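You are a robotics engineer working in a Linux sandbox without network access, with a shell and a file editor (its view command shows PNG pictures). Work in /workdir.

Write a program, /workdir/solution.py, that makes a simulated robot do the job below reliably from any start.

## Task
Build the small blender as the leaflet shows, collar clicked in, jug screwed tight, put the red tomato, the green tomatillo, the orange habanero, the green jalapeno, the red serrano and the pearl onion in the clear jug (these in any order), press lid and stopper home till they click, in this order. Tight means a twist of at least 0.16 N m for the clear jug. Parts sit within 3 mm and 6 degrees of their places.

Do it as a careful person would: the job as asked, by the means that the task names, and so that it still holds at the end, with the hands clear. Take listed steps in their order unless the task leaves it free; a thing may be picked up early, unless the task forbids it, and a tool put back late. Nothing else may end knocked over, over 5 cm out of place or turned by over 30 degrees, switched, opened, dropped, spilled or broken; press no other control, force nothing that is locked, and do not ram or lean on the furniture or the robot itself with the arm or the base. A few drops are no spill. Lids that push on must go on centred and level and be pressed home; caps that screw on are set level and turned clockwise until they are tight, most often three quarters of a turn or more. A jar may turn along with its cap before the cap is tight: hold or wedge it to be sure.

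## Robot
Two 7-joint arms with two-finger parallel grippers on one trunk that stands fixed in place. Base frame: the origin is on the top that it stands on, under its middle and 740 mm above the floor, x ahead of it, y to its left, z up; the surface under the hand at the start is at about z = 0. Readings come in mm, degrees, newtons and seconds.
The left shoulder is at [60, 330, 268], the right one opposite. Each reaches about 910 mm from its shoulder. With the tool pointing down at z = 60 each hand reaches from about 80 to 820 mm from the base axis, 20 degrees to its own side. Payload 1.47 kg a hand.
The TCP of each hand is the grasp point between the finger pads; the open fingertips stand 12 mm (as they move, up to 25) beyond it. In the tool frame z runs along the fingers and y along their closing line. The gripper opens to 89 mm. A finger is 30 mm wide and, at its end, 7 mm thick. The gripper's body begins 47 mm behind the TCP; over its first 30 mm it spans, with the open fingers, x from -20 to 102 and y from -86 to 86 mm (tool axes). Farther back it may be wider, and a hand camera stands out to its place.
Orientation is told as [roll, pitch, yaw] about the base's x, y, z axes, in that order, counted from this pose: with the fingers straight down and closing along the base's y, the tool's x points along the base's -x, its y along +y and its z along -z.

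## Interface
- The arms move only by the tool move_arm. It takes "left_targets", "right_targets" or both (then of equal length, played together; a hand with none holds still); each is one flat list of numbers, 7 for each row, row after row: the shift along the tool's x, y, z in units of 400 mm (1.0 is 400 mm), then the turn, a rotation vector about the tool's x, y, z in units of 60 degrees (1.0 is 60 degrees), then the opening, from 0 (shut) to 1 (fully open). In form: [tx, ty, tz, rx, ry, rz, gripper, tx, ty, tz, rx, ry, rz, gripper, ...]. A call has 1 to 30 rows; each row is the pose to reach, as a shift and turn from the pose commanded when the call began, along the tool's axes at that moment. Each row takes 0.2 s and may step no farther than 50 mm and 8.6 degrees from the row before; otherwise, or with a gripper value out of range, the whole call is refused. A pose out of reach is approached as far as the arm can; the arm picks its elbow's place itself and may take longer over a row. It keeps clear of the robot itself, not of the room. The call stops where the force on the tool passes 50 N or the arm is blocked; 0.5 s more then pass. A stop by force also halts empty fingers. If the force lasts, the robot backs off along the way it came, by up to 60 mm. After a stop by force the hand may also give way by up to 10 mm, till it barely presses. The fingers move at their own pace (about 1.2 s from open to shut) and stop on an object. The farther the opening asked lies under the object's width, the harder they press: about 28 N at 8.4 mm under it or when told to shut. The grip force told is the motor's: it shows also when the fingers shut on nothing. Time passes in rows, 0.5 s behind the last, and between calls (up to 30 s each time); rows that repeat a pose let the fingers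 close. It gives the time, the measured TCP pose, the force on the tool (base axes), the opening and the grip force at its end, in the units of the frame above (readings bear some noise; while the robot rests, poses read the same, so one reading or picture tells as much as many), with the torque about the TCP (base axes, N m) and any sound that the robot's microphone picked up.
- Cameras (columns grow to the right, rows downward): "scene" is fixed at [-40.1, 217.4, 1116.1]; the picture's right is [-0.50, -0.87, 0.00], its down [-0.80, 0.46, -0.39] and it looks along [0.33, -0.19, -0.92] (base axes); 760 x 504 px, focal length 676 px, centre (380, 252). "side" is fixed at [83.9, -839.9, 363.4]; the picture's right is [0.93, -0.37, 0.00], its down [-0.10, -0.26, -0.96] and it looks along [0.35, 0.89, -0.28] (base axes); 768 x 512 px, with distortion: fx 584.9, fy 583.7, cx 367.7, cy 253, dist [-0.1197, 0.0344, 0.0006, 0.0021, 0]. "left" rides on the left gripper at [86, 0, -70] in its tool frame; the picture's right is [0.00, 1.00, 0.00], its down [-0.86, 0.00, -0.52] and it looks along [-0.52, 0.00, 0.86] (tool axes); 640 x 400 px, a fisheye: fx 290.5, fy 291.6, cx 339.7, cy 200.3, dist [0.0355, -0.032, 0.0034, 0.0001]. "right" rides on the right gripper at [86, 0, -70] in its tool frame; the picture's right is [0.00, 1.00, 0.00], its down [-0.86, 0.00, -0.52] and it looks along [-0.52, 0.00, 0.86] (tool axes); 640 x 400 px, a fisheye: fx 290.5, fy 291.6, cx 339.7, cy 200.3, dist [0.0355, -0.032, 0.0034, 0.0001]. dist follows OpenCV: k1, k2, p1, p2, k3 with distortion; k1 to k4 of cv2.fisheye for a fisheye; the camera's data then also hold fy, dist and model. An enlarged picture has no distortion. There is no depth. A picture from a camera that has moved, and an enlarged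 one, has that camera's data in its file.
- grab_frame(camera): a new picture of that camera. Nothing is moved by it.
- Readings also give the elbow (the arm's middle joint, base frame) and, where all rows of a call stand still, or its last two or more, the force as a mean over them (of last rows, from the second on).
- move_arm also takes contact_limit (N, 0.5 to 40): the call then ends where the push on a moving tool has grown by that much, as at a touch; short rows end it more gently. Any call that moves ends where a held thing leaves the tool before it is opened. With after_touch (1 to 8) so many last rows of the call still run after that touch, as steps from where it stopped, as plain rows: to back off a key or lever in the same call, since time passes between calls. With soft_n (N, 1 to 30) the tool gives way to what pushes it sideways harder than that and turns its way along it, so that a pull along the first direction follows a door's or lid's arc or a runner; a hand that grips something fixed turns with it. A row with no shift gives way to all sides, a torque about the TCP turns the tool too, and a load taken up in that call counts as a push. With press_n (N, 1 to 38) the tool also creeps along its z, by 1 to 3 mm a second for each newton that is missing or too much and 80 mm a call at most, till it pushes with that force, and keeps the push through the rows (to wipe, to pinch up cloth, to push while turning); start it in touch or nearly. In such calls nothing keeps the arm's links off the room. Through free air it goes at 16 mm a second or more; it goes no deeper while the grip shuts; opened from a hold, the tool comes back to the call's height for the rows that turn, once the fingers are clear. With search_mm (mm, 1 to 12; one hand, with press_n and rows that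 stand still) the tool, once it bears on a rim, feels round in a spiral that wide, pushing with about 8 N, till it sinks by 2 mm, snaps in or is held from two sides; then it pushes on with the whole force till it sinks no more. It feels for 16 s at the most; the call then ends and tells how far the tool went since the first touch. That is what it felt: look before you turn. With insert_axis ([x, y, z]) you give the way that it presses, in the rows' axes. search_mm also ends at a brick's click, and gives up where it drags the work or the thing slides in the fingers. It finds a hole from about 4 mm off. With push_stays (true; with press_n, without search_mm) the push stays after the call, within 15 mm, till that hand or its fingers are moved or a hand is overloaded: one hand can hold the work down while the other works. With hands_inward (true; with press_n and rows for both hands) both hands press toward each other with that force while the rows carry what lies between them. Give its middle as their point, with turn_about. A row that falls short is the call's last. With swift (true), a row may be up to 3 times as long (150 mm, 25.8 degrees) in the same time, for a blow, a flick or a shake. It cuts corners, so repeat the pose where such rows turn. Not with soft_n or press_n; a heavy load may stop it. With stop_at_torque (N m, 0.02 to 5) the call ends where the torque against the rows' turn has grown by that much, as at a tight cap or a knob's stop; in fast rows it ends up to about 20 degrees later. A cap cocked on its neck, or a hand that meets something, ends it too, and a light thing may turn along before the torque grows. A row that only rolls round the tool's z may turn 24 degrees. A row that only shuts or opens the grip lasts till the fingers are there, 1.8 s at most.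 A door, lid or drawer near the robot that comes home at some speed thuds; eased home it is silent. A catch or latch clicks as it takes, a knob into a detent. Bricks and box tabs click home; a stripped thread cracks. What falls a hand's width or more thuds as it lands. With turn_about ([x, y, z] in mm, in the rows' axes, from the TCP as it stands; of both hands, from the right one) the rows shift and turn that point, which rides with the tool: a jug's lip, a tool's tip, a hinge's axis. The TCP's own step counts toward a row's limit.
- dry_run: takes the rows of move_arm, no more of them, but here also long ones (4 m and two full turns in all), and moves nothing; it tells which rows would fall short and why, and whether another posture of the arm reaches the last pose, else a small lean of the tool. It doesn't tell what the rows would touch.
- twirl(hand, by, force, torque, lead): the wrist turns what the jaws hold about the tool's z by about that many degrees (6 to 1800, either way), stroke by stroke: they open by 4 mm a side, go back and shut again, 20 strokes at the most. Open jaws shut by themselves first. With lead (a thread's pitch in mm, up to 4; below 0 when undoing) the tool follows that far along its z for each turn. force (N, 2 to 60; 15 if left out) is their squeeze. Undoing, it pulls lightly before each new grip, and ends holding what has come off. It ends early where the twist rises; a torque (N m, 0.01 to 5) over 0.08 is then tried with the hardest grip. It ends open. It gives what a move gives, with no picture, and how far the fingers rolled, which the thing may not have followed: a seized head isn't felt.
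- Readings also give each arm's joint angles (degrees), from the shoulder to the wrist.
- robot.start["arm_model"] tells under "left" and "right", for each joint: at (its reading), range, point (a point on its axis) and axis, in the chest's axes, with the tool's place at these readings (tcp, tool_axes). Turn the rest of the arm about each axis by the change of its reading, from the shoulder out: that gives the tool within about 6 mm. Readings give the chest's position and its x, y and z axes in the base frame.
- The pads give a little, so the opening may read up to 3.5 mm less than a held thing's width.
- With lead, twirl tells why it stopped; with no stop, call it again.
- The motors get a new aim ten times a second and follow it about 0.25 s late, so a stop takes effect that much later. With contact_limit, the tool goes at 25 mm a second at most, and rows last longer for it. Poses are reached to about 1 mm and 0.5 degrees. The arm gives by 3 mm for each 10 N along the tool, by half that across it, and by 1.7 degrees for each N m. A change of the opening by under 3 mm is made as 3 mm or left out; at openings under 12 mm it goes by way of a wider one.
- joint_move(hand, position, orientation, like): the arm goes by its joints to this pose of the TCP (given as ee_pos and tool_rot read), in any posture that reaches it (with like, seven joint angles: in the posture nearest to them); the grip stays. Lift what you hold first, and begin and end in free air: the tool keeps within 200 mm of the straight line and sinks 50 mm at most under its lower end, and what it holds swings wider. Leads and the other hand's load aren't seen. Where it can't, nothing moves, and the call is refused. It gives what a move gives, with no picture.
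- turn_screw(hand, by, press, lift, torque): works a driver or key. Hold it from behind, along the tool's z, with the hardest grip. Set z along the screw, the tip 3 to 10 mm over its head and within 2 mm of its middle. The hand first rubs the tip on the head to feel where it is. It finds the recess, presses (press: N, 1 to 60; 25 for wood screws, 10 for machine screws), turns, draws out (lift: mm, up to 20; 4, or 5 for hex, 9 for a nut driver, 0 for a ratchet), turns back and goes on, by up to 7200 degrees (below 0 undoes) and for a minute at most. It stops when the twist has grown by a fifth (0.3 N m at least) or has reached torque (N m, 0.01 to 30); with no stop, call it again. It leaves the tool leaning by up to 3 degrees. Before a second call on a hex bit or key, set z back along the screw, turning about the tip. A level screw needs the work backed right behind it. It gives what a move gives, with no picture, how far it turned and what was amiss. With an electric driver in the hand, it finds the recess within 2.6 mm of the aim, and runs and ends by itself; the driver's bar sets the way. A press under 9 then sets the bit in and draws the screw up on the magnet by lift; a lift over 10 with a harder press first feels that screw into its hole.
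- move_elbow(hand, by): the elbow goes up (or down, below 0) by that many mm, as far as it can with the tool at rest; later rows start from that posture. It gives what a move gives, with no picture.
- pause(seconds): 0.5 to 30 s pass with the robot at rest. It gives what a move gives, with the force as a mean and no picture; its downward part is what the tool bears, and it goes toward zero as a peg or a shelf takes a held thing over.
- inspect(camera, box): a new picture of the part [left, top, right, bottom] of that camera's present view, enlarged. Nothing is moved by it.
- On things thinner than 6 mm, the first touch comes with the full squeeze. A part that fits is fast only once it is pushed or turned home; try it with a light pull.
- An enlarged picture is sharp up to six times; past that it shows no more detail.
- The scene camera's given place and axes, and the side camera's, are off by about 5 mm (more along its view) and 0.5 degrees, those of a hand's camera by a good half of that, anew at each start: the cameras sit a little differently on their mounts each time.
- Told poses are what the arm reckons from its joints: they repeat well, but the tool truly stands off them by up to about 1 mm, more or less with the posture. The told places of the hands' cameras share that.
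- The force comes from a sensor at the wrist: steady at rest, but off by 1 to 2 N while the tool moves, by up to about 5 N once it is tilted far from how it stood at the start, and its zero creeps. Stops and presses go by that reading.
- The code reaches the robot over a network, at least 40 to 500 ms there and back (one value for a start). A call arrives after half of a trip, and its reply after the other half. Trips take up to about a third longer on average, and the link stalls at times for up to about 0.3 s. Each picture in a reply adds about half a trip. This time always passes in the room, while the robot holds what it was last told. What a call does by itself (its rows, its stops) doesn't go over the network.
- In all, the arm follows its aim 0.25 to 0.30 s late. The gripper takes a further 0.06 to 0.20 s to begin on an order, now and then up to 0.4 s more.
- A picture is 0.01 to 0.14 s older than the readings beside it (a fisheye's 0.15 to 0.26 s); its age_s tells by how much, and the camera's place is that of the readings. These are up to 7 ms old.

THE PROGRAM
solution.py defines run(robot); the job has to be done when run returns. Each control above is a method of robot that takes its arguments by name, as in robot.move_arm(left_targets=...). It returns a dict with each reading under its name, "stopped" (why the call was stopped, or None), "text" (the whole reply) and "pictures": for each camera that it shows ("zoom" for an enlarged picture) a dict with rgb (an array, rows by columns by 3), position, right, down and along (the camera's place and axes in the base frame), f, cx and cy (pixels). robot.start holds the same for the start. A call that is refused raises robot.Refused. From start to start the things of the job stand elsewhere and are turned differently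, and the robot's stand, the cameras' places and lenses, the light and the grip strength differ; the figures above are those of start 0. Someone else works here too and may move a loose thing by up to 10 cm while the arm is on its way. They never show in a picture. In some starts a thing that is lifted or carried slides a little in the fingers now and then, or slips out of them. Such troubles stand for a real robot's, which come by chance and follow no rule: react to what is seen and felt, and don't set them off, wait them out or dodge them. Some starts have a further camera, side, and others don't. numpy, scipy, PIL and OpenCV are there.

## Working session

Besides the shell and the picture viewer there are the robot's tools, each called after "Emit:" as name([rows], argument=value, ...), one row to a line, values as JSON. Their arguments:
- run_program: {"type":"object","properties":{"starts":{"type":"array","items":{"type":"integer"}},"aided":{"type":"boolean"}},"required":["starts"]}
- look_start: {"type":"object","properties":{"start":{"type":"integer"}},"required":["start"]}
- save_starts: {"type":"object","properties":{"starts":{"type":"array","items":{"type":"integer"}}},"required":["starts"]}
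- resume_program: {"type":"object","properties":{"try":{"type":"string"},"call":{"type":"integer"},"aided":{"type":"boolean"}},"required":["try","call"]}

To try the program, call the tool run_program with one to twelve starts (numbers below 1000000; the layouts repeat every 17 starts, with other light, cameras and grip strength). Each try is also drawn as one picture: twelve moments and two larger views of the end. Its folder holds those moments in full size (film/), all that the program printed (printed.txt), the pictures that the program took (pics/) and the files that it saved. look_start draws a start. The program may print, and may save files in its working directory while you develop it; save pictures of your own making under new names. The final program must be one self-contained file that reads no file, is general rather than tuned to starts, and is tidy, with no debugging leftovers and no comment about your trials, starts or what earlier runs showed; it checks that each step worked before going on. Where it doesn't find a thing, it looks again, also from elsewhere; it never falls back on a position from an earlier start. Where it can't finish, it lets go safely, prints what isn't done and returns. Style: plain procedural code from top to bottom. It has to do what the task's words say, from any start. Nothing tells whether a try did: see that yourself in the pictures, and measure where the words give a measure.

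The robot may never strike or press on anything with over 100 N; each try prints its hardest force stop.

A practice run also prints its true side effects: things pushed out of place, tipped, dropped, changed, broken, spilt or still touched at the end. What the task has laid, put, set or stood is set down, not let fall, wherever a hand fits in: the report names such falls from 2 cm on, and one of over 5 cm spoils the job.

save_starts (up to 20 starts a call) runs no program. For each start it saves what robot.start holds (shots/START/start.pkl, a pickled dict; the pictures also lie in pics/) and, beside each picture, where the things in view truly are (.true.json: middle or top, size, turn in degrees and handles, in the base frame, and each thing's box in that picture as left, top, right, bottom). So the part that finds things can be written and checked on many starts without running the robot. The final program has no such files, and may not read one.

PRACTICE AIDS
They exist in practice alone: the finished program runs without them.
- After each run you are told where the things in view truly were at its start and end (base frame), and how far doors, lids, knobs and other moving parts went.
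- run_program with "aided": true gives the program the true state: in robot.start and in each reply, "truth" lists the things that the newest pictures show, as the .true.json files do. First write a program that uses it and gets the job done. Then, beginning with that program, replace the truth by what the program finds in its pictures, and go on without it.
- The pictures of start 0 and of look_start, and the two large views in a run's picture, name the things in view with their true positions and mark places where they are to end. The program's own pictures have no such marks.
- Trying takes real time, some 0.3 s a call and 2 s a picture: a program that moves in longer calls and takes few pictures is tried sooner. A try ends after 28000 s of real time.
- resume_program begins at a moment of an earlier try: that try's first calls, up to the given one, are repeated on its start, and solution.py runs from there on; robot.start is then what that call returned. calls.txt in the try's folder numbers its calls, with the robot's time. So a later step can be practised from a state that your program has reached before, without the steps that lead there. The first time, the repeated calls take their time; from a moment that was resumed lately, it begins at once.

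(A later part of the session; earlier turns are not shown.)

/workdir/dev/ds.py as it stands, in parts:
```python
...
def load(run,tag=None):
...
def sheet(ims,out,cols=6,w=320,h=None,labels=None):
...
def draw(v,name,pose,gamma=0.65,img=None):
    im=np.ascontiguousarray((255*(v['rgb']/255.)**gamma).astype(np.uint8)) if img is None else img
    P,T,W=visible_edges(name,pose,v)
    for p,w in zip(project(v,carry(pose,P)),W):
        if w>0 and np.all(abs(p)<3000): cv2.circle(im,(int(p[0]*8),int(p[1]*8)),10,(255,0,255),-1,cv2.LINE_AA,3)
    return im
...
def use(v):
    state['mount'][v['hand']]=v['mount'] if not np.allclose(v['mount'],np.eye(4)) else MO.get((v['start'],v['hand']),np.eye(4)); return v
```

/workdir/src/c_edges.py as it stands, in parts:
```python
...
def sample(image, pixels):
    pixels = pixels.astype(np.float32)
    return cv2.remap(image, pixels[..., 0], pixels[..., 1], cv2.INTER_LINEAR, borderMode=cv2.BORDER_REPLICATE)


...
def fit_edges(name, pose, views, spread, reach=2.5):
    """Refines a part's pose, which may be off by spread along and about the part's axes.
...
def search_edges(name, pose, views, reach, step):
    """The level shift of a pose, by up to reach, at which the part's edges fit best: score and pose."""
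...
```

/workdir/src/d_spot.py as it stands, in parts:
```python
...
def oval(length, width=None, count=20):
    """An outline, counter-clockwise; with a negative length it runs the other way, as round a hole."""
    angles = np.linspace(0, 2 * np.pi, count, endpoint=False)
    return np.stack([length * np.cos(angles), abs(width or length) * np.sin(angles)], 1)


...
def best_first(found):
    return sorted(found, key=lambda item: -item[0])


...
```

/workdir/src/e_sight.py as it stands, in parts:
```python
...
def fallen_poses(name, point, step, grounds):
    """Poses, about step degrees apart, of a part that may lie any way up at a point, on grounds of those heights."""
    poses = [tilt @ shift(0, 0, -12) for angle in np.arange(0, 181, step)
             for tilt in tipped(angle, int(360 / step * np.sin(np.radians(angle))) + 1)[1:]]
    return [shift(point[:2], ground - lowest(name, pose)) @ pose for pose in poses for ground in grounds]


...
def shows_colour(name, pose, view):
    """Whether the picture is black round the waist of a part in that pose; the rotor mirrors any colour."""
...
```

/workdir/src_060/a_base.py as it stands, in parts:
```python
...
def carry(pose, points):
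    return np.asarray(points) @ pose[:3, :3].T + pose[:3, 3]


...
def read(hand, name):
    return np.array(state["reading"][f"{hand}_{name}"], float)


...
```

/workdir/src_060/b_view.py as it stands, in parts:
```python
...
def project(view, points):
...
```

```bash
cd /workdir && ls runs/061_start254; head -150 runs/061_start254/log.txt | cut -c1-200
```

```text
calls.txt
film
film.png
log.txt
pics
printed.txt
solution.py
states.pkl
views.pkl
    32 survey : coll:6,349 gask:0,475 haba:1,372 jala:2 jug:9,425 lid:3,425 moto:5,385 onio:0,128 roto:1,441 serr:2,163 stop:132,12 toma:1 toma:2,169
    43     measure motor: #7 sup 0.85 err [-1.26 -0.97 -0.99] tilt 0.0/0 yaw -20
    46     reaches right: falls short
    48   start_on : right total 56.3 {} z-axis [ 0. -0. -1.] x-axis [0.57 0.82 0.  ]
    51   measure motor: #8 sup 0.91 err [ 0.28  0.6  -1.23] tilt 0.1/0 yaw -20
    55   measure motor: #9 sup 0.92 err [-1.41  0.09 -0.76] tilt 0.1/0 yaw -20
    60   measure motor: #10 sup 0.90 err [-2.   -1.23 -0.92] tilt 0.1/0 yaw -20
    60   solve_mount : 0.15
    60   measure motor: #10 sup 0.91 err [-0.28 -0.95 -0.26] tilt 0.1/0 yaw -20
    60   measure motor: #10 sup 0.92 err [-0.35 -1.17  0.21] tilt 0.1/0 yaw -20
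    60   measure motor: #10 sup 0.89 err [-0.38 -0.94  0.05] tilt 0.1/0 yaw -20
    60 calibrate right: True err [-0.36 -1.14  0.  ] tilt 0.0/0 yaw 1
    70     reaches left: falls short
    72   start_on : left total 58.1 {} z-axis [-0. -0. -1.] x-axis [ 0.8  -0.61  0.  ]
    76   measure motor: #11 sup 0.90 err [-1.3  -2.74  2.35] tilt 0.1/0 yaw -20
    80   measure motor: #12 sup 0.92 err [ 1.08 -2.71  2.48] tilt 0.1/0 yaw -20
    84   measure motor: #13 sup 0.88 err [ 2.45 -1.01  2.46] tilt 0.1/0 yaw -20
    84   solve_mount : 0.14
    84   measure motor: #13 sup 0.90 err [ 0.03 -0.83 -0.06] tilt 0.1/0 yaw -20
    84   measure motor: #13 sup 0.92 err [ 0.08 -0.61  0.09] tilt 0.1/0 yaw -20
    84   measure motor: #13 sup 0.88 err [ 0.13 -0.82  0.07] tilt 0.1/0 yaw -20
    84 calibrate left: True err [ 0.13 -0.88  0.  ] tilt 0.0/0 yaw 1
    91     measure jug: #14 sup 0.79 ctr-err [1.82 0.01 1.34] yaw 0 tilt 84.6/85
    96     measure collar: #15 sup 0.54 err [ 0.17 -0.68 -1.82] tilt 4.8/6 yaw 3
--- plain locate done
    99     measure collar: #16 sup 0.60 err [ 0.46 -0.65 -1.57] tilt 6.0/6 yaw 3
look 1 left True [225.4 -36.1 327.9]
   110     measure collar: #17 sup 0.92 err [ 0.24 -1.5  -0.8 ] tilt 5.6/6 yaw 3
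look 2 right True [224.1  58.8 327.7]
   122     measure collar: #18 sup 0.88 err [-0.03 -0.69 -1.6 ] tilt 6.2/6 yaw 3
look 3 left True [ 269.  -130.7  291.5]
--- three looks done
   127             measure collar: #19 sup 0.60 err [ 0.38 -0.69 -1.47] tilt 5.2/6 yaw 3
   127             measure collar: #19 sup 0.53 err [10.62 43.24 17.13] tilt 89.0/6 yaw 80
   127             measure collar: #19 sup 0.52 err [-55.22  62.37  18.64] tilt 66.9/6 yaw -1
   127             measure collar: #19 sup 0.48 err [-31.83  62.31  18.69] tilt 66.4/6 yaw -0
   143           sight_fallen collar: #22 False err [-0.03 -0.69 -1.6 ] tilt 6.2/6 yaw 2 TRUE collar [204.0, 12.0, 14.0] yaw 177.0 tilt 6 z [0.0, 28.0]
   143         sight collar left: #22 False err [-0.03 -0.69 -1.6 ] tilt 6.2/6 yaw 2
   170             measure collar: #23 sup 0.89 err [-0.18 -1.57 -0.31] tilt 5.5/6 yaw 3
   170             measure collar: #23 sup 0.75 err [ 25.13 -46.8   17.12] tilt 88.4/6 yaw -70
   170             measure collar: #23 sup 0.33 err [  5.06 -19.36  19.44] tilt 66.0/6 yaw -12
   170             measure collar: #23 sup 0.60 err [-21.3  -12.55  19.95] tilt 69.7/6 yaw 1
   170             measure collar: #23 sup 0.33 err [ 7.94 20.16 17.56] tilt 109.9/6 yaw 3
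   170             measure collar: #23 sup 0.65 err [24.63 53.03 16.61] tilt 88.4/6 yaw -70
   170             measure collar: #23 sup 0.49 err [ 25.66 -87.55  16.54] tilt 90.8/6 yaw 89
   170             measure collar: #23 sup 0.58 err [ 25.44 -89.85  16.98] tilt 88.3/6 yaw -69
   196           sight_fallen collar: #26 False err [-0.03 -0.69 -1.6 ] tilt 6.2/6 yaw 2 TRUE collar [204.0, 12.0, 14.0] yaw 177.0 tilt 6 z [0.0, 28.0]
   196         sight collar right: #26 False err [-0.03 -0.69 -1.6 ] tilt 6.2/6 yaw 2
   220             measure collar: #27 sup 0.87 err [ 0.31 -1.29 -0.4 ] tilt 6.3/6 yaw 3
   220             measure collar: #27 sup 0.50 err [  2.26 -42.39  18.97] tilt 116.7/6 yaw 3
   220             measure collar: #27 sup 0.80 err [13.17 49.86 17.25] tilt 48.1/6 yaw 3
   220             measure collar: #27 sup 0.53 err [-81.91  -8.81  17.77] tilt 114.0/6 yaw 24
   220             measure collar: #27 sup 0.79 err [-87.99  50.13  16.88] tilt 48.2/6 yaw 3
   220             measure collar: #27 sup 0.78 err [-68.29  50.1   16.87] tilt 48.2/6 yaw 3
   220             measure collar: #27 sup 0.36 err [  15.73 -120.33   17.29] tilt 92.9/6 yaw -63
   240           sight_fallen collar: #30 False err [-0.03 -0.69 -1.6 ] tilt 6.2/6 yaw 2 TRUE collar [204.0, 12.0, 14.0] yaw 177.0 tilt 6 z [0.0, 28.0]
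   240         sight collar left: #30 False err [-0.03 -0.69 -1.6 ] tilt 6.2/6 yaw 2
   262             measure collar: #31 sup 0.40 err [194.98 254.05  17.32] tilt 107.4/6 yaw 18
   262             measure collar: #31 sup 0.51 err [133.1  310.07  19.98] tilt 71.4/6 yaw -24
   262             measure collar: #31 sup 0.51 err [129.02 290.84  19.84] tilt 69.9/6 yaw -24
   262             measure collar: #31 sup 0.39 err [181.89 296.04  17.47] tilt 92.0/6 yaw -50
   262             measure collar: #31 sup 0.28 err [109.48 305.7   17.8 ] tilt 112.3/6 yaw 25
   280           sight_fallen collar: #34 False err [-0.03 -0.69 -1.6 ] tilt 6.2/6 yaw 2 TRUE collar [204.0, 12.0, 14.0] yaw 177.0 tilt 6 z [0.0, 28.0]
   280         sight collar left: #34 False err [-0.03 -0.69 -1.6 ] tilt 6.2/6 yaw 2
   307             measure collar: #35 sup 0.28 err [ 116.72 -637.91   -4.3 ] tilt 178.8/6 yaw 3
   307             measure collar: #35 sup 0.26 err [ 161.65 -676.97   16.5 ] tilt 87.6/6 yaw 70
   307             measure collar: #35 sup 0.27 err [  37.42 -542.     19.13] tilt 67.9/6 yaw -5
   307             measure collar: #35 sup 0.34 err [ 137.53 -561.79   17.6 ] tilt 93.1/6 yaw -20
   307           sight_fallen collar: #35 False err [-0.03 -0.69 -1.6 ] tilt 6.2/6 yaw 2 TRUE collar [204.0, 12.0, 14.0] yaw 177.0 tilt 6 z [0.0, 28.0]
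   307         sight collar right: #35 False err [-0.03 -0.69 -1.6 ] tilt 6.2/6 yaw 2
   316             measure collar: #36 sup 0.44 err [ 103.46 -145.93   18.64] tilt 113.1/6 yaw -14
   316             measure collar: #36 sup 0.56 err [ 30.34 -34.32  17.5 ] tilt 112.5/6 yaw 24
   331           sight_fallen collar: #39 False err [-0.03 -0.69 -1.6 ] tilt 6.2/6 yaw 2 TRUE collar [204.0, 12.0, 14.0] yaw 177.0 tilt 6 z [0.0, 28.0]
   331         sight collar right: #39 False err [-0.03 -0.69 -1.6 ] tilt 6.2/6 yaw 2
   354             measure collar: #40 sup 0.51 err [ 129.84 -149.72   19.14] tilt 68.9/6 yaw 3
   368           sight_fallen collar: #43 False err [-0.03 -0.69 -1.6 ] tilt 6.2/6 yaw 2 TRUE collar [204.0, 12.0, 14.0] yaw 177.0 tilt 6 z [0.0, 28.0]
   368         sight collar right: #43 False err [-0.03 -0.69 -1.6 ] tilt 6.2/6 yaw 2
   414         survey : coll:3,658 gask:0,477 haba:1,651 jala:2 jug:3,806 lid:1 moto:1,401 onio:2,1015 roto:1,440 serr:2,165 stop:18,669 toma:1,181 toma:2,166
   427             measure collar: #50 sup 0.49 err [1.78 0.38 1.07] tilt 2.9/6 yaw 3
   427             measure collar: #50 sup 0.55 err [ 24.3  -45.52  17.77] tilt 111.6/6 yaw 25
   442           sight_fallen collar: #53 False err [-0.03 -0.69 -1.6 ] tilt 6.2/6 yaw 2 TRUE collar [204.0, 12.0, 14.0] yaw 177.0 tilt 6 z [0.0, 28.0]
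   442         sight collar left: #53 False err [-0.03 -0.69 -1.6 ] tilt 6.2/6 yaw 2
   469             measure collar: #54 sup 0.89 err [-0.39 -0.59  0.23] tilt 6.3/6 yaw 3
   469             measure collar: #54 sup 0.51 err [  8.3  -47.19  19.2 ] tilt 67.3/6 yaw -6
   469             measure collar: #54 sup 0.47 err [-24.24 -13.1   19.67] tilt 71.4/6 yaw 4
   469             measure collar: #54 sup 0.61 err [ 9.72 43.   19.44] tilt 64.4/6 yaw -5
   469             measure collar: #54 sup 0.67 err [ 9.65 54.47 19.45] tilt 64.2/6 yaw -5
   469             measure collar: #54 sup 0.46 err [ -42.21 -113.81   17.85] tilt 47.4/6 yaw 4
   493           sight_fallen collar: #57 True err [ 0.05 -0.89  0.41] tilt 6.6/6 yaw 3 TRUE collar [204.0, 12.0, 14.0] yaw 177.0 tilt 6 z [0.0, 28.0]
   520       start_on : right total 0.4 {} z-axis [ 0.12 -0.01 -0.99] x-axis [0.86 0.5  0.1 ]
   524         measure collar: #58 sup 0.85 err [-0.5  -1.28  0.11] tilt 6.4/6 yaw 3
   530         touch right: False short [0.36 0.31 0.03] F [ 0.6  0.  -0.6] 
   532       gripped collar w=57.6 f=27.3 rel [ 0.1 -0.3 24.1]
   533       gripped collar w=57.6 f=26.4 rel [ 0.2 -0.3 24.4]
   535       take collar right: True w=57.6 f=27.0 TRUE collar [204.0, 11.0, 139.0] yaw 177.0 tilt 6 z [125.0, 153.0]
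   540       start_on : right total 0.0 {'yaw': 180} z-axis [-0.  0. -1.] x-axis [ 0.63  0.78 -0.  ]
   541         measure blender: #59 sup 0.80 err [-0.48 -0.86 -0.24] tilt 0.0/0 yaw 1
   545       touch right: False short [0.23 0.31 0.21] F [ 0.3  0.  -0.6] [  0.23   0.46 135.21]TRUE collar [292.0, -220.0, 145.0] yaw -159.0 tilt 0 z [135.0, 155.0]
   546         measure blender: #60 sup 0.86 err [-0.38 -0.96  0.01] tilt 0.0/0 yaw 1
   548         measure collar: #61 sup 0.87 err [-0.38 -0.1   0.11] tilt 0.1/0 yaw -0
   548     bring collar right: True
   552       touch right: False short [ 0.06  0.05 -0.09] F [ 0.3  0.1 -0.6] [  0.09   0.   105.91]TRUE collar [291.0, -220.0, 116.0] yaw -159.0 tilt 0 z [106.0, 126.0]
   553       settle right: foot [  0.04   0.17 106.01]
   556       touch right: True short [0.3 0.  6.4] F [-0.3 -0.2  0.3] [ 0.34  0.17 93.41]TRUE collar [292.0, -220.0, 103.0] yaw -159.0 tilt 0 z [93.0, 114.0]
   556     lower collar right: True
   558   put_in collar: TRUE collar [292.0, -220.0, 103.0] yaw -159.0 tilt 0 z [93.0, 113.0]
   572     touch right: True short [0.19 0.25 2.52] F [-0.1 -0.2  0.2] 
      [move_arm t=576.0 stop=None reach=False heard=snap]
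   582   press_home collar right: TRUE collar [291.0, -220.0, 102.0] yaw -159.0 tilt 0 z [92.0, 112.0]
   582 fit_collar : done TRUE collar [291.0, -220.0, 102.0] yaw -159.0 tilt 0 z [92.0, 112.0]
```

```bash
cd /workdir && cat > dev/t90.py <<'EOF'
exec(open('/workdir/dev/ds.py').read())
V={v['no']:v for v in load('runs/061_start254')}
ims=[];labs=[]
for first in 19,23,27,50,54:
    v=use(V[first]); T=v['true']['collar']
    print('first',first,'colour at truth',shows_colour('collar',T,v))
    ims.append(draw(v,'collar',T)); labs.append(first)
    views=[V[k] for k in range(first+1,first+4)]
    for w in views: use(w)
    point=carry(T,12*Z)
    starts = best_first(search_edges('collar', pose, views, 20, 2) for pose in fallen_poses('collar', point, 15, [0, 8]))
    fits = [fit_edges('collar', start, views, [4, 4, 4, 10, 10, 0.01], 4) for _, start in starts[:16]]
    pose, support = max(fits, key=lambda fit: fit[1])
    print('  sup',support,[fit_edges('collar', pose, [w], [0.01] * 6)[1] for w in views],[shows_colour('collar',pose,w) for w in views],carry(pose,12*Z)-point)
    for w in [v]+views:
        pts=carry(T, np.insert(oval(27), 2, 11, axis=1))
        c=np.median(sample(w["rgb"], project(w, pts)[None]), axis=(0, 1)); print('     ',w['no'],c,np.percentile(w["rgb"].max(-1), 75))
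    for w in views: ims.append(draw(w,'collar',pose)); labs.append(w['no'])
sheet(ims,'sf254.png',cols=4,w=300,labels=labs)
EOF
python3 dev/t90.py
```

```text
first 19 colour at truth True
  sup 0.4156422329003884 [np.float64(0.4141785081598785), np.float64(0.39535219141957806), np.float64(0.406560342095115)] [np.True_, np.True_, np.True_] [ 0.32 -2.04  3.84]
      19 [11.5 10.5  9. ] 160.0
      20 [7. 7. 7.] 75.0
      21 [6. 6. 6.] 61.0
      22 [8.  7.5 8. ] 62.0
first 23 colour at truth True
  sup 0.3912807803870154 [np.float64(0.3047287123779529), np.float64(0.4218751424096496), np.float64(0.4435582038566524)] [np.True_, np.True_, np.True_] [ 0.64 -1.95  4.11]
      23 [26.5 26.5 31.5] 175.0
      24 [9.  8.5 8. ] 80.0
      25 [6. 6. 6.] 65.0
      26 [8.  8.  7.5] 67.0
first 27 colour at truth True
  sup 0.3786131773599883 [np.float64(0.4369205829341293), np.float64(0.3397117503550659), np.float64(0.3529316445254462)] [np.True_, np.True_, np.True_] [17.72 -0.56 16.86]
      27 [7.5 6.5 7. ] 124.0
      28 [8. 8. 8.] 80.0
      29 [8.  7.5 8. ] 70.0
      30 [6.5 7.  6. ] 61.0
first 50 colour at truth True
  sup 0.38460221048895876 [np.float64(0.6038043252396874), np.float64(0.2844331647743875), np.float64(0.25869325121663544)] [np.True_, np.True_, np.True_] [20.53 -1.31 22.02]
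      50 [7. 7. 7.] 141.0
      51 [8. 9. 8.] 80.0
      52 [6.  5.  5.5] 61.0
      53 [5. 6. 6.] 59.0
first 54 colour at truth True
  sup 0.3798947159089776 [np.float64(0.3109546798071738), np.float64(0.46904015744685645), np.float64(0.39020360061878206)] [np.True_, np.True_, np.True_] [ 0.67 -2.07  4.82]
      54 [40.  39.5 41.5] 194.0
      55 [8.  7.  7.5] 74.0
      56 [6.5 6.  6. ] 63.0
      57 [8. 7. 7.] 64.0
```

View /workdir/my/sf254.png

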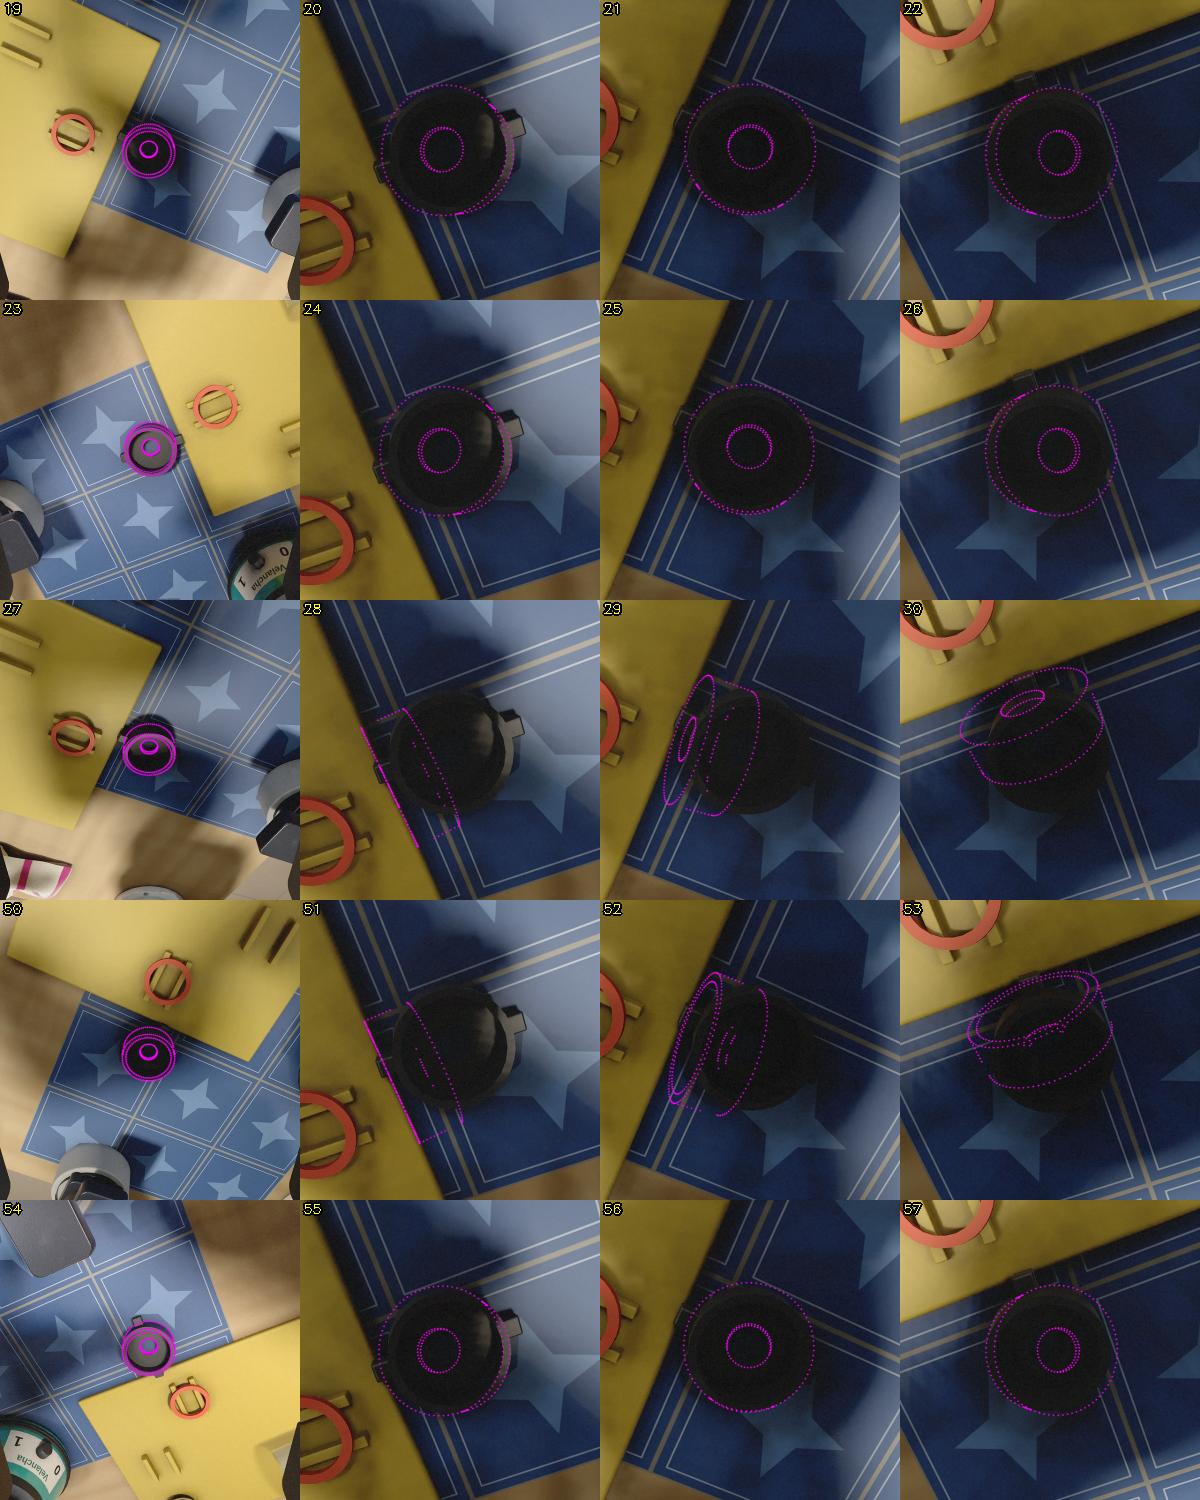

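```bash
cd /workdir && cat src/a_base.py
```

```text
"""Builds the small blender, fills it with the vegetables and closes it.

Lengths are in mm, angles in degrees and forces in N. A pose is a 4 x 4 matrix.
A part's own frame has its origin in the middle of its foot and z along its axis.
"""
import cv2
import numpy as np
from scipy import ndimage, optimize
from scipy.spatial.transform import Rotation

HANDS = ("left", "right")
X, Y, Z = np.eye(3)
FULL_OPENING = 88.8
TRAVEL_HEIGHT = 400
VEGETABLES = ("tomato", "tomatillo", "onion", "habanero", "jalapeno", "serrano")

# Cylinders round each thing, for keeping clear of it: x of the axis, radius, foot, top.
BULK = {
    "motor": [(0, 80, 0, 50), (0, 62, 0, 92), (0, 38, 0, 104)],
    "collar": [(0, 38, 0, 8), (0, 29, 0, 20)],
    "rotor": [(0, 24, 0, 20), (0, 7, 0, 37)],
    "gasket": [(0, 24, 0, 4)],
    "jug": [(0, 25, 0, 20), (0, 46, 25, 80), (0, 52, 80, 149), (70, 12, 50, 141), (88, 9, 50, 141)],
    "lid": [(0, 57, 0, 13), (0, 23, 0, 28)],
    "stopper": [(0, 19, 0, 24)],
    "tomato": [(0, 21, 0, 36)],
    "tomatillo": [(0, 19, 0, 31)],
    "onion": [(0, 17, 0, 31)],
    "habanero": [(0, 15, 0, 30)],
    "jalapeno": [(-15, 11, 0, 20), (0, 11, 0, 20), (15, 11, 0, 20)],
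    "serrano": [(-17, 9, 0, 16), (0, 9, 0, 16), (17, 9, 0, 16)],
}

state = {}
things = {}


class Trouble(Exception):
    """The job can't be carried on."""


class Slipped(Exception):
    """A hand has lost what it held."""


# ---------------------------------------------------------------- geometry

def unit(vector):
    return vector / np.linalg.norm(vector, axis=-1, keepdims=True)


def apart(point, another):
    """The level distance between two points."""
    return np.linalg.norm(point[:2] - another[:2])


def wrap(angle, period=360):
    return (angle + period / 2) % period - period / 2


def bearing(vector):
    return np.degrees(np.arctan2(vector[..., 1], vector[..., 0]))


def slant(pose):
    """The angle between a pose's z and the vertical."""
    return np.degrees(np.arccos(np.clip(pose[2, 2], -1, 1)))


def shift(*by):
    pose = np.eye(4)
    pose[:3, 3] = np.hstack(by)
    return pose


def turn(axis, angle=1):
    pose = np.eye(4)
    pose[:3, :3] = Rotation.from_rotvec(np.multiply(axis, angle), degrees=True).as_matrix()
    return pose


def placed(pose, position):
    return shift(position - pose[:3, 3]) @ pose


def carry(pose, points):
    return np.asarray(points) @ pose[:3, :3].T + pose[:3, 3]


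def relative(origin, pose):
    return np.linalg.inv(origin) @ pose


def rotation_of(pose):
    return Rotation.from_matrix(pose[..., :3, :3]).as_rotvec(degrees=True)


def between(start, end, share):
    step = relative(start, end)
    return start @ shift(share * step[:3, 3]) @ turn(rotation_of(step), share)


def downward(heading, pitch=0):
    """Fingers down, the camera's side toward heading; pitch swings the tips to that side."""
    return turn(Z, heading) @ turn(Y, -pitch) @ turn(X, 180)


def tip_reach(opening):
    """How far the fingertips stand beyond the TCP."""
    return np.sqrt(55 ** 2 - (opening / 2 - 8.9) ** 2) - 30


# ---------------------------------------------------------------- robot calls

def call(name, **arguments):
    reply = getattr(state["robot"], name)(**arguments)
    if "left_ee_pos" in reply:
        state["reading"] = reply
        state["heard"] += str(reply.get("heard") or "")
        for hand in HANDS:
            if state["held"][hand]:
                keep_hold(hand)
    return reply


def other(hand):
    return HANDS[hand == "left"]


def read(hand, name):
    return np.array(state["reading"][f"{hand}_{name}"], float)


def tool(hand):
    pose = shift(read(hand, "ee_pos"))
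    angles = Rotation.from_euler("xyz", read(hand, "tool_rot"), degrees=True)
    pose[:3, :3] = angles.as_matrix() @ np.diag([-1.0, 1, -1])
    return pose


def force(hand):
    return read(hand, "mean force" if f"{hand}_mean force" in state["reading"] else "contact_force")


def row(hand, step, opening=None):
    opening = state["opening"][hand] if opening is None else opening
    return [*step[:3, 3] / 400, *rotation_of(step) / 60, np.clip(opening / FULL_OPENING, 0, 1)]


def play(hand, rows, **options):
    """Runs the rows; true if they ran to their end."""
    reply = call("move_arm", **{f"{hand}_targets": np.ravel(rows).tolist()}, **options)
    return not reply["stopped"] and "out of reach" not in reply["text"]


def move(hand, goal, pace=40, hold=0, **options):
    """Moves the tool straight to a pose, at most pace mm a row."""
    step = relative(tool(hand), goal)
    count = int(max(np.linalg.norm(step[:3, 3]) / pace, np.linalg.norm(rotation_of(step)) / 7)) + 1
    if count + hold > 30:
        halfway = between(tool(hand), goal, 0.5)
        return move(hand, halfway, pace, **options) and move(hand, goal, pace, hold, **options)
    shares = np.minimum(np.arange(1, count + hold + 1) / count, 1)
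    return play(hand, [row(hand, between(np.eye(4), step, share)) for share in shares], **options)


def nudge(hand, by, **options):
    return move(hand, shift(by) @ tool(hand), **options)


def settle(hand, goal, within=0.3, pace=15):
    """Moves to a pose and works off what friction in the joints leaves, at the foot of a held thing or at the TCP."""
    point = state["held"][hand][1][:3, 3] if state["held"][hand] else np.zeros(3)
    for count in range(6):
        miss = carry(goal, point) - carry(tool(hand), point)
        if count and np.linalg.norm(miss) < within:
            break
        if not move(hand, goal if count < 2 else shift(miss) @ tool(hand), pace, hold=1):
            return False
    return True


def touch(hand, goal, limit=3):
    """Creeps to a pose until the tool meets something; true if it did."""
    for _ in range(8):
        before = tool(hand)[:3, 3]
        if move(hand, goal, 4, contact_limit=limit):
            return False
        if np.linalg.norm(goal[:3, 3] - before) - np.linalg.norm(goal[:3, 3] - tool(hand)[:3, 3]) < 1:
            break
    return True


def wait(hand, rows=3, **options):
    return play(hand, [row(hand, np.eye(4))] * rows, **options)


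def set_opening(hand, opening):
    state["opening"][hand] = opening
    wait(hand, 1)
    return float(read(hand, "grip_width"))


# ---------------------------------------------------------------- planning

def shoulder(hand):
    return np.add(state["arms"][hand]["point"][0], read_chest())


def read_chest():
    return np.array(state["reading"]["chest position"])


def arm_frames(hand, joints):
    """Tool poses, and the joints' places and axes, for an array of postures."""
    arm = state["arms"][hand]
    pose = np.tile(shift(read_chest()), (len(joints), 1, 1))
    points, axes = np.zeros((2, len(joints), 7, 3))
    for i, (point, axis) in enumerate(zip(np.array(arm["point"]), unit(np.array(arm["axis"])))):
        points[:, i] = pose[:, :3, :3] @ point + pose[:, :3, 3]
        axes[:, i] = pose[:, :3, :3] @ axis
        swing = Rotation.from_rotvec(np.outer(joints[:, i] - arm["at"][i], axis), degrees=True)
        pose[:, :3, :3] = pose[:, :3, :3] @ swing.as_matrix()
        pose[:, :3, 3] = points[:, i] - pose[:, :3, :3] @ point
    end = shift(arm["tcp"])
    end[:3, :3] = np.transpose(arm["tool_axes"])
    return pose @ end, points, axes


def plain_postures(hand, poses):
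    """Elbow-up postures from which to start the search for the poses."""
    side = 1 if hand == "right" else -1
    azimuth = bearing(poses[:, :3, 3] - 200 * poses[:, :3, 2] - shoulder(hand))
    heading = np.degrees(np.arctan2(poses[:, 1, 0] + poses[:, 0, 1], poses[:, 0, 0] - poses[:, 1, 1]))
    joints = np.tile([0.0, 0, 0, 110, 0, 70, 0], (len(poses), 1))
    joints[:, 0] = side * azimuth
    joints[:, 6] = np.clip(side * wrap(azimuth - heading), -160, 160)
    return joints


def solve_postures(hand, poses, joints):
    """Damped inverse kinematics; gives the postures and how far each misses its pose."""
    low, high = np.transpose(state["arms"][hand]["range"])
    for count in range(24):
        now, points, axes = arm_frames(hand, joints)
        miss = np.hstack([poses[:, :3, 3] - now[:, :3, 3], 3.5 * rotation_of(poses @ np.linalg.inv(now))])
        size = np.linalg.norm(miss, axis=1)
        effect = np.dstack([np.cross(axes, now[:, None, :3, 3] - points), 200 * axes])
        inverse = effect @ np.linalg.inv(effect.transpose(0, 2, 1) @ effect + 100 * np.eye(6))
        relax = np.radians(joints) * [0, 0, -0.3, 0, -0.1, 0, 0] * (count < 16)
        wanted = miss * np.minimum(1, 150 / (size + 1e-6))[:, None] - np.einsum("nj,njk->nk", relax, effect)
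        joints = np.clip(joints + np.degrees(relax + np.einsum("njk,nk->nj", inverse, wanted)), low + 3, high - 3)
    return joints, size


def load_balls(hand):
    """Balls round what a hand holds, in its tool's frame."""
    if not state["held"][hand]:
        return np.zeros((0, 4))
    name, held = state["held"][hand]
    return np.array([(*carry(held, (x, 0, (foot + top) / 2)), max(radius, (top - foot) / 2))
                     for x, radius, foot, top in BULK[name]])


def hand_balls(opening):
    """Balls round the fingers, the gripper, its camera and the wrist: x, y, z, radius."""
    tip, half = tip_reach(opening), opening / 2
    balls = [(x, half + 3.5, tip - 4, 4) for x in (-11, 0, 11)]
    balls += [(x, half + 7, tip - z, 8) for x in (-7, 7) for z in (20, 36)]
    balls += [(0, 41 + 0.31 * opening, z, 17) for z in (-42, -68)] + [(0, 18, -92, 38)]
    balls += [(x, -y, z, radius) for x, y, z, radius in balls]
    return np.array(balls + [(85, 0, -78, 27), (50, 0, -110, 22), (0, 0, -150, 46), (0, 0, -205, 50)])


def clearance(balls, ignore=()):
    """The least gap between each set of balls and the table, the things on it or the sill behind the leaflet."""
    centres, radii = balls[..., :3], balls[..., 3]
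    sill = min(things["leaflet"][0, 3] + 150, 685) if "leaflet" in things else 620
    gaps = np.minimum(np.where(radii > 5, centres[..., 2], np.inf), sill - centres[..., 0])
    for name in things.keys() - set(ignore):
        x, y, z = np.moveaxis(carry(np.linalg.inv(things[name]), centres), -1, 0)
        if name == "leaflet":
            gaps = np.minimum(gaps, np.max([0.58 * z - 0.81 * x, abs(y) - 220, z - 265], axis=0) - 10)
        for middle, radius, foot, top in BULK.get(name, []):
            out, over = np.hypot(x - middle, y) - radius, np.maximum(z - top, foot - z)
            gap = np.hypot(np.maximum(out, 0), np.maximum(over, 0)) + np.minimum(np.maximum(out, over), 0)
            gaps = np.minimum(gaps, gap)
    return (gaps - radii).min(-1)


def above(hand, pose, height=TRAVEL_HEIGHT, farthest=560):
    """The pose raised to travelling height, at a distance from the shoulder that suits the arm."""
    outward = (pose[:3, 3] - 200 * pose[:3, 2] - shoulder(hand)) * [1, 1, 0]
    distance = np.linalg.norm(outward)
    inward = outward * (np.clip(distance, 260, farthest) / distance - 1)
    return shift(inward + Z * max(0, height - pose[2, 3])) @ pose


def option(hand, path, opening, cost=0, **notes):
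    return dict(hand=hand, path=path, opening=opening, cost=cost + state["handicap"][hand], **notes)


def dearness(way):
    """A ranked way's cost, raised where the hand has tried before, most of all if turned alike."""
    steps = [relative(way["path"][-1], tried["path"][-1]) for tried in state["tried"] if tried["hand"] == way["hand"]]
    return way["total"] + sum(2 + 10 * np.exp(-np.sum(rotation_of(step) ** 2) / 35 ** 2)
                              for step in steps if np.linalg.norm(step[:3, 3]) < 110)


def arm_balls(hand, joints, balls):
    """Balls round the hand and then the forearm, for an array of postures with the hand's balls for each."""
    poses, points, _ = arm_frames(hand, joints)
    centres = np.einsum("nij,nbj->nbi", poses[:, :3, :3], balls[..., :3]) + poses[:, None, :3, 3]
    forearm = np.linspace(points[:, 3], points[:, 4], 4, axis=1)
    return np.hstack([np.dstack([centres, balls[..., 3]]), np.insert(forearm, 3, 58, axis=2)])


def gap_between(balls, others):
    """The least gap between each set of balls and the others."""
    distances = np.linalg.norm(balls[..., None, :3] - others[:, :3], axis=-1)
    return (distances - balls[..., 3:] - others[:, 3]).min((-1, -2))


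def column(hand, radius, top):
    return np.array([(*shoulder(hand)[:2], height, radius) for height in range(top, 0, -40)])


def arm_now(hand):
    return arm_balls(hand, read(hand, "joint angles")[None], hand_balls(state["opening"][hand])[None])[0]


def room_taken(hand):
    """Balls round an arm that the other must keep out of; an arm that isn't at work will be parked."""
    balls = column(hand, 125, 450)
    return np.vstack([balls, arm_now(hand) + [0, 0, 0, 50]]) if state["busy"] == hand else balls


def rank(options, ignore=()):
    """Sorts ways through a path of poses by posture and clearance, and drops those that won't do."""
    for hand in HANDS:
        own = [way for way in options if way["hand"] == hand]
        if not own:
            continue
        paths = np.array([way["path"] for way in own])
        balls = np.array([hand_balls(way["opening"]) for way in own])
        low, high = np.transpose(state["arms"][hand]["range"])
        joints = plain_postures(hand, paths[:, 0])
        worst, tightest = np.zeros(len(own)), np.full(len(own), np.inf)
        for i, poses in enumerate(paths.transpose(1, 0, 2, 3)):
            joints, miss = solve_postures(hand, poses, joints)
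            if i == 0:
                first = joints
            arm = arm_balls(hand, joints, balls)
            tightest = np.min([tightest, clearance(arm, ignore), gap_between(arm, room_taken(other(hand))),
                               gap_between(arm[:, :-4], column(hand, 70, 330))], axis=0)
            margin = np.minimum(joints - low, high - joints)
            stretch = np.linalg.norm(arm[:, -1, :3] - shoulder(hand), axis=1)
            strain = ((np.maximum(14 - margin, 0) / 6) ** 2).sum(1) + (np.maximum(stretch - 520, 0) / 70) ** 2
            strain += (joints[:, 2] / 35) ** 2 + (joints[:, 4] / 100) ** 2 + (joints[:, 6] / 85) ** 4
            strain += (np.maximum(20 - joints[:, 5], 0) / 20) ** 2
            worst = np.maximum(worst, np.where(miss < 1.5, strain, np.inf))
        for way, strain, gap, joints in zip(own, worst, tightest, first):
            way["joints"] = joints
            way["total"] = way["cost"] + strain + (max(18 - gap, 0) / 6) ** 2 if gap > 0 else np.inf
    return sorted((way for way in options if way["total"] < np.inf), key=dearness)


def rise(hand, height=TRAVEL_HEIGHT):
    """Goes up to travelling height, the first stretch straight."""
    if tool(hand)[2, 3] < height - 60:
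        nudge(hand, Z * min(110, height - 60 - tool(hand)[2, 3]))
    if tool(hand)[2, 3] < height - 25:
        move(hand, above(hand, tool(hand), height))


def is_clear(hand, start, end):
    """Whether the hand and its load keep clear of the room and of the other arm between two postures."""
    balls = np.vstack([hand_balls(state["opening"][hand]), load_balls(hand)])
    balls = arm_balls(hand, np.linspace(start, end, 16), np.tile(balls, (16, 1, 1)))
    margins = (clearance(balls[:, :-4]), 15), (gap_between(balls, arm_now(other(hand))), 0)
    return all(min(gaps) >= min(wanted, gaps[0], gaps[-1]) for gaps, wanted in margins)


def swing(hand, pose, joints):
    """Goes by the joints to a pose in free air; false if the way isn't clear or the robot can't."""
    if not is_clear(hand, read(hand, "joint angles"), joints):
        return False
    angles = Rotation.from_matrix(pose[:3, :3] @ np.diag([-1.0, 1, -1])).as_euler("xyz", degrees=True)
    try:
        call("joint_move", hand=hand, position=pose[:3, 3].tolist(), orientation=angles.tolist(), like=joints.tolist())
    except state["robot"].Refused:
        return False
    return np.linalg.norm(tool(hand)[:3, 3] - pose[:3, 3]) < 10


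def parking_place(hand):
    heading = 40 if hand == "left" else -40
    return placed(downward(heading), shoulder(hand) + carry(turn(Z, heading), [310, 0, 130]))


def travel(hand, pose, joints):
    """Swings to a pose, if need be by way of one that is higher and nearer to the shoulder, or of the parking place."""
    if swing(hand, pose, joints):
        return True
    postures = read(hand, "joint angles") + np.outer((0.5, 0.2, 0.8), joints - read(hand, "joint angles"))
    vias = [above(hand, via, TRAVEL_HEIGHT + 50, 330) for via in arm_frames(hand, postures)[0]]
    vias = np.array([*vias, parking_place(hand)])
    postures = np.vstack([postures, plain_postures(hand, vias[-1:])])
    for via, posture, miss in zip(vias, *solve_postures(hand, vias, postures)):
        if miss < 1.5 and is_clear(hand, posture, joints) and swing(hand, via, posture):
            return swing(hand, pose, joints)
    return False


def park(hand):
    """Takes a hand out to its own side, clear of the work."""
    pose = parking_place(hand)
    if np.linalg.norm(tool(hand)[:3, 3] - pose[:3, 3]) > 30:
        rise(hand)
        travel(hand, pose, solve_postures(hand, pose[None], plain_postures(hand, pose[None]))[0][0])


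def reaches(hand, path):
    """Asks the robot whether the hand gets through the path from where it is."""
    rows = [row(hand, relative(tool(hand), pose)) for pose in path]
    reply = call("dry_run", **{f"{hand}_targets": np.ravel(rows).tolist()})
    return not reply.get(f"{hand} hand would fall short")


def start_on(options, ignore=()):
    """Brings a hand to the start of the best way that the robot can follow, and gives that way."""
    ways = rank(options, ignore)
    for _ in range(min(8, len(ways))):
        way = ways.pop(0)
        hand, path = way["hand"], way["path"]
        if state["busy"] != other(hand):
            park(other(hand))
        rise(hand, min(TRAVEL_HEIGHT, path[0][2, 3]))
        if travel(hand, path[0], way["joints"]) and (len(path) == 1 or reaches(hand, path[1:])):
            return way
        state["tried"].append(way)
        ways.sort(key=dearness)
    return None


def begin(robot):
    things.clear()
    state.update(robot=robot, reading=robot.start, arms=robot.start["arm_model"], heard="", built=["motor"],
                 missed=[], tried=[], cleared=[], upset=set(), busy=None, tabs=1, held=dict.fromkeys(HANDS),
                 handicap=dict.fromkeys(HANDS, 50), opening=dict.fromkeys(HANDS, FULL_OPENING),
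                 mount=dict.fromkeys(HANDS, np.eye(4)))
    state["lens"] = {hand: as_view(robot.start["pictures"][hand], hand) for hand in HANDS}
```

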